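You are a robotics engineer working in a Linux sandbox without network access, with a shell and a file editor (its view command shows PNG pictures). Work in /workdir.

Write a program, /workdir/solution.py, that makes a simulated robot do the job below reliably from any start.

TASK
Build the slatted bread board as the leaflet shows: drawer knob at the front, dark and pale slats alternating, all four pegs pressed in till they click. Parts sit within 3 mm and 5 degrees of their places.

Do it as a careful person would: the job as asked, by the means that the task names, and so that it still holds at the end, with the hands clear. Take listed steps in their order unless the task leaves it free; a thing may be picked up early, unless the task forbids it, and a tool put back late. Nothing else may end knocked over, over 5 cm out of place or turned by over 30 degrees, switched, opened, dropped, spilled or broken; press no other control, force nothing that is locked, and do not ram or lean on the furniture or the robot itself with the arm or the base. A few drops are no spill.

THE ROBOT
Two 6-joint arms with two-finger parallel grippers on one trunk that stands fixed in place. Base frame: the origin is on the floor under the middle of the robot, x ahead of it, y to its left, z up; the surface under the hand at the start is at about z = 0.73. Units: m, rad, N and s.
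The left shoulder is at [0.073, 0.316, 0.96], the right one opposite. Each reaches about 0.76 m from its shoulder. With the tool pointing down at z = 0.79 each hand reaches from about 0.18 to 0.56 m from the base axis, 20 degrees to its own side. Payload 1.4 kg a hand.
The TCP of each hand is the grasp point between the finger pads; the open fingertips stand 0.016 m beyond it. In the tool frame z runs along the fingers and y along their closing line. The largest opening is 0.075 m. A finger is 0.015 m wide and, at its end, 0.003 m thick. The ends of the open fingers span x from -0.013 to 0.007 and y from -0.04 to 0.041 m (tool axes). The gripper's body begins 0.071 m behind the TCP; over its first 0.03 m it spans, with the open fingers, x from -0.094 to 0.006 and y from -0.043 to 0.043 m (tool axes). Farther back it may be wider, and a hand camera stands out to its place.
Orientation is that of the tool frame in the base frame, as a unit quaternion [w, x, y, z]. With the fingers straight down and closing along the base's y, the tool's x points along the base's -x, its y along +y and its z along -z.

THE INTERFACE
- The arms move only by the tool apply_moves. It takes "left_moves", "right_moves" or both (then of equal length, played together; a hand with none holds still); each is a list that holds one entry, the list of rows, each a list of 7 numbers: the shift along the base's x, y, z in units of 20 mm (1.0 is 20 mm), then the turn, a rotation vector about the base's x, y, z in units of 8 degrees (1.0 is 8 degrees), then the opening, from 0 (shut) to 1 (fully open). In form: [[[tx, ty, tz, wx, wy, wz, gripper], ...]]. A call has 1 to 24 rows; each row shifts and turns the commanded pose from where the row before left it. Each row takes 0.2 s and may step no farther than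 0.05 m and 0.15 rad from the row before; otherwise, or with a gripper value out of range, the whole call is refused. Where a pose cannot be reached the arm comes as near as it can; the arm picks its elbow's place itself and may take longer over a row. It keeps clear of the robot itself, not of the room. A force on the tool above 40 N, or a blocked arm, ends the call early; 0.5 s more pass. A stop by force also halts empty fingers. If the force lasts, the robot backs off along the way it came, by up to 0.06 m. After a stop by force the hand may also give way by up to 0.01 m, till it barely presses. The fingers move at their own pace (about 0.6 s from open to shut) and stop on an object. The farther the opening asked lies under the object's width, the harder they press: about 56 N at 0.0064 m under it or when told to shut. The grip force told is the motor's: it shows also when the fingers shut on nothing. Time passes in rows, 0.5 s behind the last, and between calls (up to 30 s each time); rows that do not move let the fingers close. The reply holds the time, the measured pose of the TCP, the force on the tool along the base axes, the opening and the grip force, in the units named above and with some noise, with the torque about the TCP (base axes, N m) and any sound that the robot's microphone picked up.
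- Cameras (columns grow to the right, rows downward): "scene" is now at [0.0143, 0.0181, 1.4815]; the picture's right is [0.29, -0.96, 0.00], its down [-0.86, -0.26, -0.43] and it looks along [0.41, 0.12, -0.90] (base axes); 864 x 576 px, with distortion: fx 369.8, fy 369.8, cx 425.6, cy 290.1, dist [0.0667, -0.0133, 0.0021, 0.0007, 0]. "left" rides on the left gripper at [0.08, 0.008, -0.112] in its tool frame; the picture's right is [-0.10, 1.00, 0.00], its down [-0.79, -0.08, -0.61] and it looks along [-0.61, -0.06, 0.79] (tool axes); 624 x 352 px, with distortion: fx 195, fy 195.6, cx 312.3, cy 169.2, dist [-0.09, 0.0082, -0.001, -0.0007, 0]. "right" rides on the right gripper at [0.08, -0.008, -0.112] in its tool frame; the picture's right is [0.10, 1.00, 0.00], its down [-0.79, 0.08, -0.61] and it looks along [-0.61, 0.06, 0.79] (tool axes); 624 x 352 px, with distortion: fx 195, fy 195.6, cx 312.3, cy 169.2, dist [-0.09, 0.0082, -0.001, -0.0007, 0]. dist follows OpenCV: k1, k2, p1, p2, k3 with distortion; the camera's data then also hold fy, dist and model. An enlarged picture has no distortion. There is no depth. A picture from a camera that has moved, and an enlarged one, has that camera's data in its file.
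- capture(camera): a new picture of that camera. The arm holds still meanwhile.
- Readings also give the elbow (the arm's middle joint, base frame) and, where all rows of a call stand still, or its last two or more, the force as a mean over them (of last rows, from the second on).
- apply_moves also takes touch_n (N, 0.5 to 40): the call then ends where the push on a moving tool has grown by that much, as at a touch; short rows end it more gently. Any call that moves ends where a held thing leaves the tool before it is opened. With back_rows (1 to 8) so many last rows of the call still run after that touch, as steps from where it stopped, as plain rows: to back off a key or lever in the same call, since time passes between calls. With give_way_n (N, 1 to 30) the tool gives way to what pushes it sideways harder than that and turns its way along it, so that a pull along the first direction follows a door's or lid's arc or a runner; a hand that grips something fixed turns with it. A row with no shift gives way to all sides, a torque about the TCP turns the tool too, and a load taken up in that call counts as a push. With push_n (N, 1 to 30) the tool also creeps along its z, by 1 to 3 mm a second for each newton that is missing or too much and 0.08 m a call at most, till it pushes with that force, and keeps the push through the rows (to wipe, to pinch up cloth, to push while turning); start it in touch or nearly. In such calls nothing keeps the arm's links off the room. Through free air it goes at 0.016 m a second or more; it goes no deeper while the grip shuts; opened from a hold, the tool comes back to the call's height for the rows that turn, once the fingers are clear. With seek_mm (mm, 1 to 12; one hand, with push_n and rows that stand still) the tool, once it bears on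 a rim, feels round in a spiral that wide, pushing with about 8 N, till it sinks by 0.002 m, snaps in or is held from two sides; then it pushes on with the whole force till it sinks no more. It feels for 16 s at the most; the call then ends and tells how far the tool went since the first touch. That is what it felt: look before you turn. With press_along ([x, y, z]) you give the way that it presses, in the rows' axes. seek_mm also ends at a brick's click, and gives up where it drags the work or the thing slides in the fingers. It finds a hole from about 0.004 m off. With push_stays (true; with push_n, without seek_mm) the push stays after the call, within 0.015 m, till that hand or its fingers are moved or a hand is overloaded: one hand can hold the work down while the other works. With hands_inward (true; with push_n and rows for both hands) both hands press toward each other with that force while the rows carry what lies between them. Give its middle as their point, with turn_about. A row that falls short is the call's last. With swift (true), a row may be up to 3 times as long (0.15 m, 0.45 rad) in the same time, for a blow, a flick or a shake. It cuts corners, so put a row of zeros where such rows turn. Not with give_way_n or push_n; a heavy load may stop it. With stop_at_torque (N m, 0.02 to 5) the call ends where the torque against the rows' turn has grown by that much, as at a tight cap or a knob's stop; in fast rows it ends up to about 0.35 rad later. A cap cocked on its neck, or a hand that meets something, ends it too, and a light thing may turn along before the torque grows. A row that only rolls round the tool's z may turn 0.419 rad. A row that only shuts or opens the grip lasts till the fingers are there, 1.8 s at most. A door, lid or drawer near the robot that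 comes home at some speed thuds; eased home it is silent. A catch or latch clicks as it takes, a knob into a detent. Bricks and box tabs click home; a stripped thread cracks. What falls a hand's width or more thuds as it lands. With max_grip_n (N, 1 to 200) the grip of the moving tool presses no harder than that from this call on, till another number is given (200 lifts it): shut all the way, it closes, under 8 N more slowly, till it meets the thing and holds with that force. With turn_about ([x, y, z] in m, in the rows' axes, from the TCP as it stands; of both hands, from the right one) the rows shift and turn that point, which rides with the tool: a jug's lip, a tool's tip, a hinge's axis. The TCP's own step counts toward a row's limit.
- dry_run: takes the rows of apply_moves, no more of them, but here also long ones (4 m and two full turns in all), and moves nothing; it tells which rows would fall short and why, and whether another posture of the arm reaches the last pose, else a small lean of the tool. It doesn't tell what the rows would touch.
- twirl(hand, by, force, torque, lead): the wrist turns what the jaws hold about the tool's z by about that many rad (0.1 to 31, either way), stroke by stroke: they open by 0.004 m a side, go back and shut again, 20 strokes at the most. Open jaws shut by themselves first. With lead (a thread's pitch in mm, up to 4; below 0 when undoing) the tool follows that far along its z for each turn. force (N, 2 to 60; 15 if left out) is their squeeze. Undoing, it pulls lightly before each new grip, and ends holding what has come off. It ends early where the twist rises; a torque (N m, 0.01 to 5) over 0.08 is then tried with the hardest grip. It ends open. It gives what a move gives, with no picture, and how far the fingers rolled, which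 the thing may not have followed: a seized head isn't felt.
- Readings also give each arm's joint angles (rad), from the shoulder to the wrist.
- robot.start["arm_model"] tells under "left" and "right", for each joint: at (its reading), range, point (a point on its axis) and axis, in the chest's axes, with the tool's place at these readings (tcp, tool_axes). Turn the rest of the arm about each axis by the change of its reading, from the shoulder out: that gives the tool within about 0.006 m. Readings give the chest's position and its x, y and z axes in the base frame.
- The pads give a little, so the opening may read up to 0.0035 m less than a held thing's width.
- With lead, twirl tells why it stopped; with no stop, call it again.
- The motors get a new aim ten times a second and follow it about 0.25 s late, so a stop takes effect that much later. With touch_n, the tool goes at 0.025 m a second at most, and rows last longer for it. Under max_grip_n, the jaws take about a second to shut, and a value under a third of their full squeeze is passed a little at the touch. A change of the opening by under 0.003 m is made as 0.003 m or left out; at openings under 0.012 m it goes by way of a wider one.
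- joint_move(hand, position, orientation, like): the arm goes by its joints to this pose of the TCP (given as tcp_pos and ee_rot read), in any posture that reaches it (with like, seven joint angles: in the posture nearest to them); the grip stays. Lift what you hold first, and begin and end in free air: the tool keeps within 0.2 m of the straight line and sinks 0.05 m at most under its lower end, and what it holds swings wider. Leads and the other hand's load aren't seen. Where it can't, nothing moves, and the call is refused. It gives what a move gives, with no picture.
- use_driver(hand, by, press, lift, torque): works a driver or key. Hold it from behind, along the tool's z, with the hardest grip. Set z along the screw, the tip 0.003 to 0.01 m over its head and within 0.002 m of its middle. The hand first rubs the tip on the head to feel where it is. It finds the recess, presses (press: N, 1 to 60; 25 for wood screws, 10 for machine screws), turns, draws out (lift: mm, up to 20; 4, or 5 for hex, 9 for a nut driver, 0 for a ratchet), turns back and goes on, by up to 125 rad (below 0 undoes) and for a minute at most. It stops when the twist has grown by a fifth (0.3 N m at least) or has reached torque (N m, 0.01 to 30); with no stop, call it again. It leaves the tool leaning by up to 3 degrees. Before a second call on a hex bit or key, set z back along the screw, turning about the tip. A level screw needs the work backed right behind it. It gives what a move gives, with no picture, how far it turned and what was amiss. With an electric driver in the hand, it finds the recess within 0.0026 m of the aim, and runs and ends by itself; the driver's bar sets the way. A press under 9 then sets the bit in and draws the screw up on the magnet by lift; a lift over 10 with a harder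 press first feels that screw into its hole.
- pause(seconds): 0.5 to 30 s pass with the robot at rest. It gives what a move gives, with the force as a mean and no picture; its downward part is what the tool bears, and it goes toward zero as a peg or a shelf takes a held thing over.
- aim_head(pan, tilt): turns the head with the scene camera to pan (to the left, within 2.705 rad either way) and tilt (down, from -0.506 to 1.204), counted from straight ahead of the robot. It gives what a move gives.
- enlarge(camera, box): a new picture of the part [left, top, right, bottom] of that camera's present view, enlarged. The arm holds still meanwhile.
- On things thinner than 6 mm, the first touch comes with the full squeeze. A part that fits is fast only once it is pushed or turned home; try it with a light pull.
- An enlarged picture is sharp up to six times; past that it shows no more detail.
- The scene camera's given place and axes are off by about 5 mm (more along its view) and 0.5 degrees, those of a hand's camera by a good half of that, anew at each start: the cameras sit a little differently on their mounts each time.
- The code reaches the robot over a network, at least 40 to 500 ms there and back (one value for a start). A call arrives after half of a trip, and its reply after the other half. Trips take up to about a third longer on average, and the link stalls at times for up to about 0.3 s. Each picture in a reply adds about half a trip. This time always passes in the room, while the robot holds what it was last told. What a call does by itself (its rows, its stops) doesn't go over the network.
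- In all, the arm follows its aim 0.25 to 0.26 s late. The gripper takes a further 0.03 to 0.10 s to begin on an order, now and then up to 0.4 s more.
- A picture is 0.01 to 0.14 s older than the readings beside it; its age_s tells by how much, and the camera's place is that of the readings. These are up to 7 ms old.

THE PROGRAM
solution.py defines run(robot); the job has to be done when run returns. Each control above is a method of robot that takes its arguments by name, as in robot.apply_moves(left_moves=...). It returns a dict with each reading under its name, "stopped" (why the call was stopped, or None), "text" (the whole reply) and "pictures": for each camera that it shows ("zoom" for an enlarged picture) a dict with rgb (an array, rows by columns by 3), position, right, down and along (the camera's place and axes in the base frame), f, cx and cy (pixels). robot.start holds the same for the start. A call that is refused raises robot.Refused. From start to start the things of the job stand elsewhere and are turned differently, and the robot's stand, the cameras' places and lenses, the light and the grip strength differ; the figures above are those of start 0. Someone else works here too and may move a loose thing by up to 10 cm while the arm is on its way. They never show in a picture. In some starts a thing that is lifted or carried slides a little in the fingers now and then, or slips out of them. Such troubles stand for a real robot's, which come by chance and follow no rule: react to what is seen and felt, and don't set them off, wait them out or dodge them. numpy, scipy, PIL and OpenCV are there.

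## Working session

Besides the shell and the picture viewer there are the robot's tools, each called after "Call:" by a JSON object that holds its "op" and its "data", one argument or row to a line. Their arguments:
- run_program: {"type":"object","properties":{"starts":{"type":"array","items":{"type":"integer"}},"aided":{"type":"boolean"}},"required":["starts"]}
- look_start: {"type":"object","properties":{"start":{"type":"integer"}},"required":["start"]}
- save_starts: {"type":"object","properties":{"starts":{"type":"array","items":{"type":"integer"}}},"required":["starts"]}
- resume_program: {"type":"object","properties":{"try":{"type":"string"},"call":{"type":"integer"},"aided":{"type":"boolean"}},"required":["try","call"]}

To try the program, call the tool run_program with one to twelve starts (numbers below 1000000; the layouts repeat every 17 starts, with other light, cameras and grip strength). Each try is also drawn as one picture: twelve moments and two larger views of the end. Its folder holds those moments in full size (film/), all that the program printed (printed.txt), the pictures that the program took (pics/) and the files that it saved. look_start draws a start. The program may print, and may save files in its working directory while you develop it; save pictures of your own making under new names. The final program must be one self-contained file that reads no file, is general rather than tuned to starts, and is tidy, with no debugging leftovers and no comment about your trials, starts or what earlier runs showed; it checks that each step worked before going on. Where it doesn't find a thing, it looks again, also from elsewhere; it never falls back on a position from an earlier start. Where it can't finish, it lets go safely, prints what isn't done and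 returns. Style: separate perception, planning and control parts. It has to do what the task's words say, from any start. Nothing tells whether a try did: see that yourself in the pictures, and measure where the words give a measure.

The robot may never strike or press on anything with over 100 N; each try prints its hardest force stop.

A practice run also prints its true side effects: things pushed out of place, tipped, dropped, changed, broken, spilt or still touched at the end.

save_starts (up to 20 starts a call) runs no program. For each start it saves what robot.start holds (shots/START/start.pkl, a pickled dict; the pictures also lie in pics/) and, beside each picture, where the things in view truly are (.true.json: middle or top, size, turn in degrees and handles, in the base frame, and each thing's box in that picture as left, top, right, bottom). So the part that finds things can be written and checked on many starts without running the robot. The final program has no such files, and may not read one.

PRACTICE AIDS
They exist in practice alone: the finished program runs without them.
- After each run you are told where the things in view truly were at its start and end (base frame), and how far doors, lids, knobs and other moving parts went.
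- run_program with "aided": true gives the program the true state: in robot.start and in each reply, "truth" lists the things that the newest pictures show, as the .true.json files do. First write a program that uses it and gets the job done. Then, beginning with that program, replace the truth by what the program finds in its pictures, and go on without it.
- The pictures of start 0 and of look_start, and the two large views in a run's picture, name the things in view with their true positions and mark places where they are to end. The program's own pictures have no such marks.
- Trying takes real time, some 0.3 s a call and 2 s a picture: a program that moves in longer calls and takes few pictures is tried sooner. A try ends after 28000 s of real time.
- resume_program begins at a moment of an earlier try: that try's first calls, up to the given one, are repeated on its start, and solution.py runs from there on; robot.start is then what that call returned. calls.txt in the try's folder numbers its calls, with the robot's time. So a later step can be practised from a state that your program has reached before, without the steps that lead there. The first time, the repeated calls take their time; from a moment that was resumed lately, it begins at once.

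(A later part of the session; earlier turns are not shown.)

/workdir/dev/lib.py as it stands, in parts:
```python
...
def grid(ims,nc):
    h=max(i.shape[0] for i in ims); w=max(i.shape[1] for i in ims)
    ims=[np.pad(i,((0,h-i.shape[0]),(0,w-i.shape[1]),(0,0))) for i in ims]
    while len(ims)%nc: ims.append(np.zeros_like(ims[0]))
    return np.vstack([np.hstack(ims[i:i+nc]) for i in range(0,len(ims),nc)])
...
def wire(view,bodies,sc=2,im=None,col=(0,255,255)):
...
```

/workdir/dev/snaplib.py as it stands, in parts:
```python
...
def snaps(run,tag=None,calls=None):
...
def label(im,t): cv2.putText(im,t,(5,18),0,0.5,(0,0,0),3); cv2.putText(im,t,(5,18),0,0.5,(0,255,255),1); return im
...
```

View /workdir/tmp/a.png

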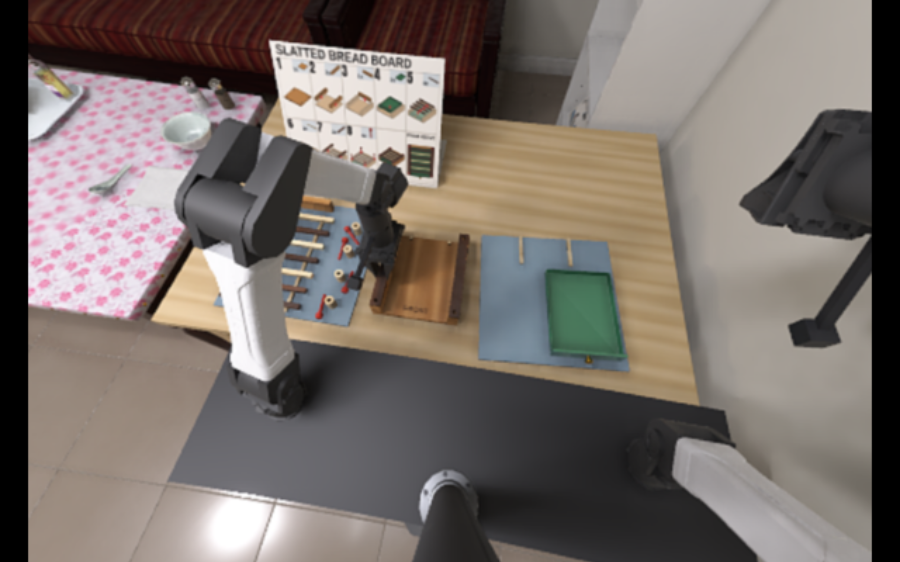

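```bash
cd /workdir/dev; f(){ awk -v a=$2 -v b=$3 '$1>=a && $1<=b' ../runs/011_start$1/notes.txt | grep -v "check\|board\|depth" | cut -c1-90; }; f 19 341 344; f 31 240 243;  f 30 378 383; cat > t61.py <<'E'
from snaplib import *
ims=[]
for a in sys.argv[3:]:
    run,k,*tag=a.split(':'); s=next(snaps(run if '_' in run else sys.argv[1]+'_start'+run,tag[0] if tag else None,[int(k)]))
    hand=next(h for h in s.hands if s.view.frame is h.camera)
    ims.append(label(wire(s.view,s.table.bodies+hand.bodies,float(sys.argv[2])),a))
cv2.imwrite('../tmp/a.png',grid(ims,2))
E
python3 t61.py 011 1.0 19:344 31:243 30:383 30:438
```

```text
341 448 seen base 0.55 [ 0.5 66. ] [ 4.4  1.2 -0.   0.  -0.   0.1]
341 448 seen keeper 0.88 [  0.9 117. ] [-3.1  3.7 -0.   0.  -0.  -0.2]
342 448 second [  0.6 299. ] [ 2.6 -0.2 -3.4]
342 448 held 0.76 [22 23] [-0.8 -0.2  0.5 -0.1  2.7  0. ]
344 450 seen base 0.34 [ 0.3 98. ] [-0.5  0.5 -0.  -0.  -0.  -0.1]
344 450 SETBACK the base isn't where it was
240 378 seen base 0.59 [  0.6 250. ] [-0.3 -1.2  0.   0.   0.   0. ]
240 378 seen keeper 0.97 [ 1. 37.] [-0.8  2.  -0.  -0.  -0.  -0.1]
241 378 second [  0.7 224. ] [-0.9 -0.   1.8]
241 378 held 0.61 [25 41] [-0.6  0.   0.8  0.5  0.5 -0.1]
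241 378 slid? 0.78 [26 41] [-0.8  0.   1.3  0.8  0.4 -0.5]
243 381 seen base 0.38 [  0.4 117. ] [-1.3  0.5 -0.  -0.   0.  -0.1]
243 381 SETBACK the base isn't where it was
379 613 felt [11.6 -0.5 15.5]
380 613 gate 14.00 [10.8 -0.4 15.4]
383 616 seen base 0.70 [  0.7 382. ] [ 0.1 -0.3  0.  -0.   0.   0.1]
383 616 seen keeper 0.38 [ 0.4 80. ] [-0.2  0.5  0.  -0.  -0.  -0. ]
383 616 SETBACK the keeper isn't where it was
```

View /workdir/tmp/a.png

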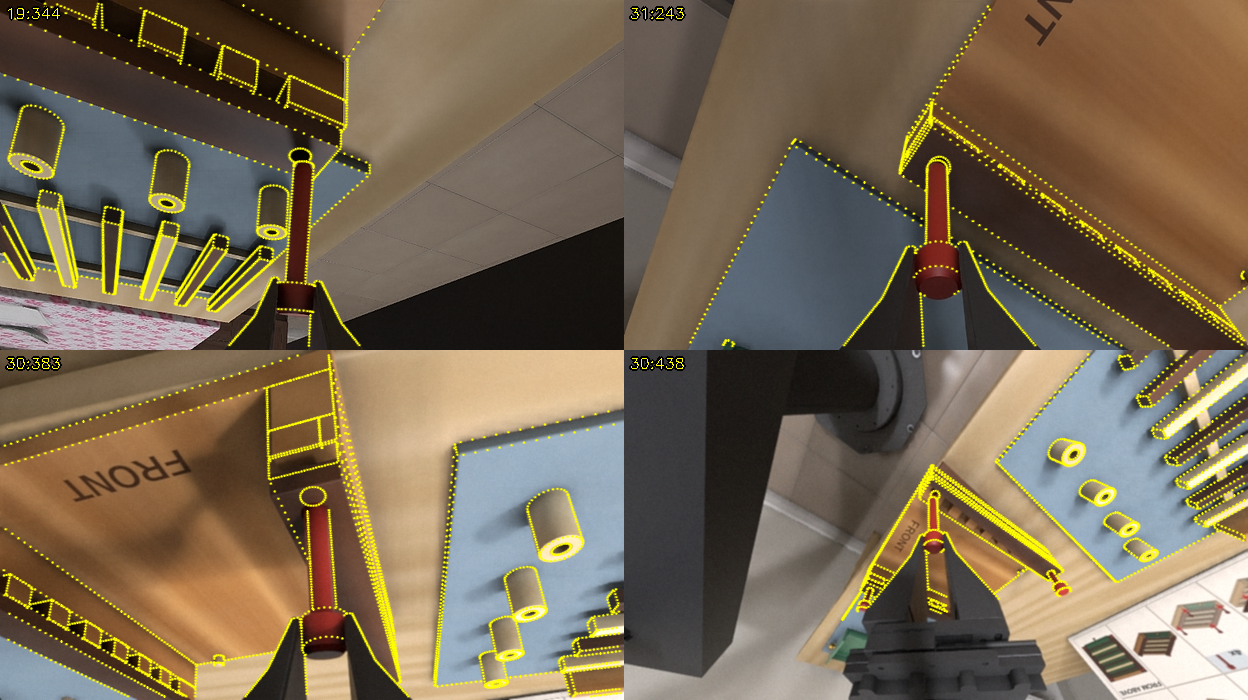

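```bash
cd /workdir/dev; python3 - <<'E'
import re
for s in (18,19,21,22,23,30,31):
    out=[]; on=False
    for l in open(f'../runs/011_start{s}/notes.txt'):
        w=l.split()
        if len(w)<3: continue
        v=[float(x) for x in re.findall(r'-?\d+\.\d*',' '.join(w[3:]))]
        if w[2]=='MOVE':
            on='peg' in l and 'False' in l
            if on: out.append('\n  %s %s%s %s p%d:'%(w[0],w[3][0],w[4][0],w[6][0],v[-1]))
        elif on and w[2]=='gate': out.append('%s(%.0f,%.0f,%.0f)%s'%('K' if v[0]>20 else 'R',v[1],v[2],v[3],'' if v[3]<v[0] else '!'))
        elif on and w[2]=='peck': out.append('[h%.1f,%.1f m%.1f,%.1f]'%tuple(v[3:7]))
    print(s,*out)
E
```

```text
18 
  183 br l p25: K(-0,-0,21) [h0.8,-0.7 m-1.2,1.5] R(-1,2,11) 
  211 bl l p15: K(1,-1,20) [h0.5,-0.4 m0.2,0.6] R(1,-1,10) 
  241 fr l p15: K(1,-2,18) [h-0.0,0.6 m0.9,0.1] R(2,0,9) 
  283 fl l p50: K(2,1,24)! K(0,-8,30)! K(-3,8,34)! K(3,2,25)! R(5,6,12) 
  357 fl l p15: K(1,0,18) [h-2.4,0.2 m-0.7,1.5] R(2,-3,16)! [h1.0,-0.8 m0.2,-0.1] R(1,1,8)
19 
  210 br l p35: K(-1,1,22) [h-0.4,0.8 m2.6,-2.6] R(0,-1,10) 
  244 bl l p15: K(-1,-2,20) [h1.9,-2.6 m-4.0,0.3] R(-1,-0,11) 
  285 fr l p45: K(3,1,22) [h0.0,0.1 m-0.0,-0.2] R(-2,-2,9) 
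  330 fl r p50: R(1,0,12) 
  360 fl l p15: K(-1,1,19) [h-0.1,-0.1 m-0.9,0.1] R(0,1,9)
21 
  145 br l p15: K(2,1,20) [h-1.2,0.8 m-0.4,-0.1] R(-0,-1,9) 
  174 bl l p15: K(0,1,19) [h-0.7,-0.8 m-0.5,-0.1] R(0,1,9) 
  201 fr l p15: K(-0,1,21) [h1.7,1.1 m0.4,-1.0] R(0,1,11) 
  229 fl l p15: K(0,-1,20) [h2.6,-0.7 m0.2,-1.0] R(-1,0,10)
22 
  239 br l p35: K(-0,1,28)! K(-0,0,20) [h-0.5,-2.4 m-1.0,0.6] R(6,-4,19)! [h-2.6,-2.8 m-2.9,2.0] R(1,0,10) 
  292 bl l p15: K(-1,-1,23)! K(2,-1,21) [h0.4,-1.9 m-2.8,1.3] R(1,1,7) 
  334 fr l p15: K(3,-1,25)! K(2,0,22) [h-1.8,-0.6 m-0.8,1.3] R(0,1,16)! [h0.4,-0.6 m-0.1,-0.1] R(0,1,16)! [h-0.2,-0.4 m-0.6,-0.3] R(0,-1,16)! [h0.2,-0.4 m-0.1,-0.3] R(1,3,8) 
  413 fl l p60: K(0,1,19) [h-1.0,0.6 m-0.3,-0.4] R(-1,-2,10)
23 
  146 br l p35: K(-4,-1,22) [h0.8,-4.2 m1.8,-1.3] R(-1,-0,12) 
  178 bl l p15: K(1,-2,22) [h1.0,-2.2 m-4.4,-0.4] R(-1,-0,11) 
  207 fr l p20: K(-1,-1,18) [h-1.8,0.2 m-0.8,-0.4] R(0,1,13) 
  253 fl l p50: K(-1,-2,19) [h-3.4,1.5 m1.2,1.5] R(0,-1,9)
30 
  182 br r p35: K(2,-0,20) [h-1.7,0.8 m-0.6,0.1] R(0,1,11) 
  211 bl l p20: K(1,-0,20) [h0.6,-3.1 m-4.0,-0.1] R(0,0,9) 
  241 fr l p20: K(3,4,26)! K(-4,1,26)! K(4,6,28)! K(1,1,25)! R(1,-0,11) 
  320 fr l p20: K(-0,0,21) [h-1.2,-0.6 m1.2,1.8] R(1,2,11) 
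  354 fl l p30: K(1,2,18) [h0.2,0.8 m-1.9,1.3] R(11,-0,15)! R(11,-2,18)! R(12,-2,18)! R(0,-1,12) 
  428 fl l p15: R(0,-0,12) 
  453 fl l p15:
31 
  175 br l p25: K(-1,1,22) [h-0.0,-2.4 m-0.7,0.6] R(-1,1,12) 
  202 bl l p15: K(-0,-2,18) [h1.0,-1.9 m-2.1,0.4] R(-1,0,10) 
  230 fr l p15: R(-0,0,12) 
  261 fr l p15: R(0,-0,11) 
  291 fr l p15: K(0,2,17) [h-1.2,-0.5 m1.2,-0.4] R(0,0,8) 
  322 fl l p15: K(0,1,20) [h-1.5,-0.4 m-0.7,-0.1] R(-0,0,10)
```

```bash
cd /workdir && ls && wc -l src/*.py && cat build.sh && cat src/00_head.py src/10_shapes.py
```

```text
bak
build.sh
dev
pics
runs
shots
snaps
solution.py
src
start0
tmp
   105 src/00_head.py
   174 src/10_shapes.py
   343 src/20_fit.py
   325 src/25_find.py
    72 src/27_table.py
   112 src/30_arm.py
   343 src/40_plan.py
   137 src/50_control.py
   260 src/55_eyes.py
   440 src/60_skills.py
   254 src/70_job.py
  2565 total
#!/bin/bash
# usage: build.sh [dev [extra.py]]
cd /workdir; cat src/*.py > solution.py
if [ "$1" = dev ]; then cat dev/tail.py $2 >> solution.py; fi
python3 -c "compile(open('/workdir/solution.py').read(),'s','exec')"
"""Builds the slatted bread board with two arms.

Perception fits edge models of the kit to enlarged pictures, planning picks
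reachable and collision-free grasps, control moves the soft arms in closed
loop, and the job at the end ties them together step by step.
"""
import itertools
from collections import namedtuple

import cv2
import numpy as np
from scipy.ndimage import gaussian_filter1d
from scipy.spatial import ConvexHull

MM = 1e-3
DEG = np.pi / 180
TABLE_Z = 0.73
UP = np.array([0.0, 0.0, 1.0])


class Setback(Exception):
    """A step didn't go as planned."""


# ---------------------------------------------------------------------------
# Geometry
# ---------------------------------------------------------------------------

def rotation(vector):
    return cv2.Rodrigues(np.array(vector, float))[0]


def rotvec(R):
    return cv2.Rodrigues(np.ascontiguousarray(R[:3, :3]))[0].ravel()


def unit(v):
    v = np.asarray(v, float)
    return v / np.maximum(np.linalg.norm(v, axis=-1, keepdims=True), 1e-12)


def pose(position=(0, 0, 0), R=None):
    T = np.eye(4)
    T[:3, 3] = position
    if R is not None:
        T[:3, :3] = R[:3, :3]
    return T


def flat_pose(x, y, z, yaw=0.0):
    return pose((x, y, z), rotation((0, 0, yaw)))


def turn(x=0.0, y=0.0, z=0.0):
    return pose(R=rotation((x, y, z)))


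def inverse(T):
    return pose(-T[:3, :3].T @ T[:3, 3], T[:3, :3].T)


def carry(T, points):
    return np.asarray(points, float) @ T[:3, :3].T + T[:3, 3]


def nudge(six):
    return pose(six[:3], rotation(six[3:]))


def offset(A, B):
    """Shift and turn that lead from pose A to pose B, in A's axes."""
    D = inverse(A) @ B
    return np.r_[D[:3, 3], rotvec(D)]


def shifted(T, shift):
    return pose(shift) @ T


def yaw_of(T):
    return np.arctan2(T[1, 0] - T[0, 1], T[0, 0] + T[1, 1])


def angle_between(a, b):
    return np.arccos(np.clip(unit(a) @ unit(b), -1, 1))


def aligning(a, b):
    """The smallest rotation that takes direction a to direction b."""
    axis = np.cross(a, b)
    if np.linalg.norm(axis) < 1e-9:
        axis = np.cross(a, (0.6, 0.8, 0.1))
    return rotation(unit(axis) * angle_between(a, b))


def from_quaternion(q):
    w, v = q[0], np.array(q[1:], float)
    return rotation(unit(v) * 2 * np.arctan2(np.linalg.norm(v), w))


def spread(shift, angle):
    """Standard deviations of a pose: mm and degrees, one or three of each."""
    return np.r_[np.broadcast_to(shift, 3) * MM, np.broadcast_to(angle, 3) * DEG]


# ---------------------------------------------------------------------------
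# Shapes of the kit and of the gripper (mm; z up from the underside)
# ---------------------------------------------------------------------------

COLOURS = {
    "table": (185, 160, 115), "wood": (180, 122, 70), "mat": (108, 130, 158),
    "green": (66, 122, 85), "dark": (78, 52, 46), "pale": (218, 202, 165),
    "red": (172, 42, 38), "hole": (45, 28, 18), "brass": (160, 120, 35),
    "robot": (48, 48, 52), "paper": (215, 213, 210),
}


class Shape:
    """A union of convex solids, with the lines and circles that outline it."""

    def __init__(self):
        self.solids, self.pieces, self.lines, self.rings, self.tubes = [], [], [], [], []
        self.corners, self.blocks = np.zeros((0, 3)), np.zeros((0, 2, 3))

    def hull(self, points, colour):
        points = np.array(points, float) * MM
        planes = np.unique(ConvexHull(points).equations.round(7), axis=0)
        self.solids.append((planes, np.array(COLOURS[colour], float),
                            points.min(0), points.max(0)))
        self.pieces.append(points)
        self.corners = np.vstack([self.corners, points])
        self.bounds = self.corners.min(0), self.corners.max(0)
        self.blocks = np.vstack([self.blocks, [[points.min(0), points.max(0)]]])
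        return self

    def skin(self, step):
        """Points about step apart all over the surface."""
        points = []
        for piece in self.pieces:
            for a, b, c in piece[ConvexHull(piece).simplices]:
                n = int(np.linalg.norm([b - a, c - a, c - b], axis=1).max() / step * 1.5) + 1
                i, j = np.nonzero(np.add.outer(np.arange(n + 1), np.arange(n + 1)) <= n)
                points.append(a + np.outer(i, b - a) / n + np.outer(j, c - a) / n)
        points = np.vstack(points)
        first = np.unique(np.rint(points / step), axis=0, return_index=True)[1]
        return np.vstack([points[first]] + [p for p in self.pieces if len(p) <= 8])

    def box(self, xs, ys, zs, colour, outline=True):
        corners = np.array(list(itertools.product(xs, ys, zs)), float)
        if outline:
            self.lines += [(a * MM, b * MM) for a, b in itertools.combinations(corners, 2)
                           if (a != b).sum() == 1]
        return self.hull(corners, colour)

    def rod(self, foot, top, radius, colour, bevel=0.0, outline=True):
        foot, top = np.array(foot, float), np.array(top, float)
        axis = unit(top - foot)
        across = aligning(UP, axis)[:, :2]
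        angles = np.arange(16) * np.pi / 8
        circle = np.c_[np.cos(angles), np.sin(angles)] @ across.T * 1.01
        levels = [(foot, radius), (top - axis * bevel, radius), (top, radius - bevel)]
        if outline:
            self.rings += [(c * MM, across, r * MM) for c, r in levels[:2]]
            self.tubes.append((foot * MM, (top - axis * bevel) * MM, radius * MM))
        return self.hull(np.vstack([c + circle * r for c, r in levels]), colour)

    def hole(self, x, y, z, radius):
        self.rings.append((np.array([x, y, z]) * MM, np.eye(3)[:, :2], radius * MM))
        return self.rod((x, y, z - 1), (x, y, z + 0.02), radius, "hole", outline=False)


BASE_TOP, DOWEL_HEIGHT, RAIL_HEIGHT, KEEPER_HEIGHT = 14, 8, 34, 9
MAT_HEIGHT, HOLDER_HEIGHT = 8, 30
RAIL_X, HOLE_Y, BACK_Y = 88, 98, 102
NOTCH_PITCH, NOTCH_WIDTH, NOTCH_DEPTH, NOTCH_END = 26, 12.8, 12, -6.5
PEG_SHAFT, PEG_LENGTH = 50, 62
RAIL_TOP = BASE_TOP + RAIL_HEIGHT
SLAT_Z, KEEPER_TOP = RAIL_TOP - NOTCH_DEPTH, RAIL_TOP + KEEPER_HEIGHT
PEG_Z = KEEPER_TOP - PEG_SHAFT


def base_shape():
    shape = Shape().box((-100, 100), (-110, 110), (2, BASE_TOP), "wood")
    for sx, sy in itertools.product((-1, 1), repeat=2):
        shape.hole(sx * RAIL_X, sy * HOLE_Y, BASE_TOP, 4.5)
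    dowels = list(itertools.product((-RAIL_X, RAIL_X), (-65, 65))) + [(-50, BACK_Y), (50, BACK_Y)]
    for x, y in dowels:
        shape.rod((x, y, BASE_TOP), (x, y, BASE_TOP + DOWEL_HEIGHT), 4, "pale", bevel=1)
    return shape


def rail_shape():
    """The notches open toward +x."""
    floor = RAIL_HEIGHT - NOTCH_DEPTH
    shape = Shape().box((-12, 12), (-110, 110), (0, floor), "wood")
    shape.box((-12, NOTCH_END), (-110, 110), (floor, RAIL_HEIGHT), "wood")
    walls = [k * NOTCH_PITCH + s * NOTCH_WIDTH / 2 for k in range(-3, 4) for s in (-1, 1)]
    for ys in np.reshape([-110] + walls + [110], (-1, 2)):
        shape.box((NOTCH_END, 12), ys, (floor, RAIL_HEIGHT), "wood")
    return shape.hole(0, -HOLE_Y, RAIL_HEIGHT, 4.5).hole(0, HOLE_Y, RAIL_HEIGHT, 4.5)


def drawer_shape():
    """The origin is that of the drawer's place on the base; the knob points to -y."""
    shape = Shape().box((-74.5, 74.5), (-115.5, -110), (0, 34), "green")
    shape.box((-74.4, 74.4), (-110, 93), (0, 1.5), "green", outline=False)
    for xs, ys in (((-74.4, -73), (-110, 93)), ((73, 74.4), (-110, 93)),
                   ((-74.4, 74.4), (91.6, 93)), ((-74.4, 74.4), (-110, -107))):
        shape.box(xs, ys, (1.5, 17.5), "green", outline=False)
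    for x, y, z in ((74.4, 93, 17.5), (73, 91.6, 1.5)):
        path = np.array([(-x, -106, z), (-x, y, z), (x, y, z), (x, -106, z)]) * MM
        shape.lines += list(zip(path, path[1:]))
    shape.rod((0, -115.5, 16), (0, -122, 16), 3, "brass", outline=False)
    return shape.rod((0, -122, 16), (0, -130, 16), 7, "brass", bevel=1.5)


def keeper_shape():
    shape = Shape().box((-12, 12), (-110, 110), (0, KEEPER_HEIGHT), "dark")
    return shape.hole(0, -HOLE_Y, KEEPER_HEIGHT, 4.5).hole(0, HOLE_Y, KEEPER_HEIGHT, 4.5)


def peg_shape():
    """The origin is at the tip."""
    shape = Shape().rod((0, 0, PEG_SHAFT), (0, 0, 0), 4, "red", bevel=1.5)
    return shape.rod((0, 0, PEG_SHAFT), (0, 0, PEG_LENGTH), 8, "red", bevel=1.5)


def holder_shape(with_peg=False):
    shape = peg_shape() if with_peg else Shape()
    return shape.rod((0, 0, 0), (0, 0, HOLDER_HEIGHT), 10, "pale").hole(0, 0, HOLDER_HEIGHT, 4.5)


def slat_shape(colour):
    return Shape().box((-6, 6), (-94, 94), (0, 12), colour)


SHAPES = {
    "base": base_shape(),
    "rail": rail_shape(),
    "back": Shape().box((-8, 8), (-75.5, 75.5), (0, RAIL_HEIGHT), "wood"),
    "drawer": drawer_shape(),
    "dark": slat_shape("dark"),
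    "pale": slat_shape("pale"),
    "keeper": keeper_shape(),
    "peg": peg_shape(),
    "mat": Shape().box((-165, 165), (-160, 160), (0, MAT_HEIGHT), "mat"),
    "holder": holder_shape(),
    "full holder": holder_shape(with_peg=True),
}
ROUND = ("peg", "holder", "full holder")


def finger_shape(side):
    """A finger in the tool's axes, with its pad on y = 0."""
    def level(z, far, thick):
        return np.array([(x, side * y, z) for x in (far, 6.5) for y in (0, thick)], float)

    levels = [level(15.5, -5.3, 2.5), level(-11.5, -28.7, 7.6), level(-53, -72, 24.5),
              level(-68, -94, 24.5)]
    shape = Shape()
    for lower, upper in zip(levels, levels[1:]):
        shape.hull(np.vstack([lower, upper]), "robot")
    tip, knee, shin = (points * MM for points in levels[:3])
    shape.lines = [(tip[0], knee[0]), (tip[0], tip[2]), (tip[2], tip[3]), (tip[3], knee[3]),
                   (knee[3], shin[3])]
    return shape


def palm_shape():
    shape = Shape().box((-94, 8), (-45, 45), (-75, -60), "robot", outline=False)
    shape.box((-80, -8), (-55, 55), (-103, -70), "robot", outline=False)
    return shape.rod((-44, 0, -100), (-44, 0, -250), 34, "robot", outline=False)


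FINGERS = {side: finger_shape(side) for side in (-1, 1)}
PALM = palm_shape()
CAMERA_ARM = Shape().box((0, 106), (-22, 22), (-135, -98), "robot")
```

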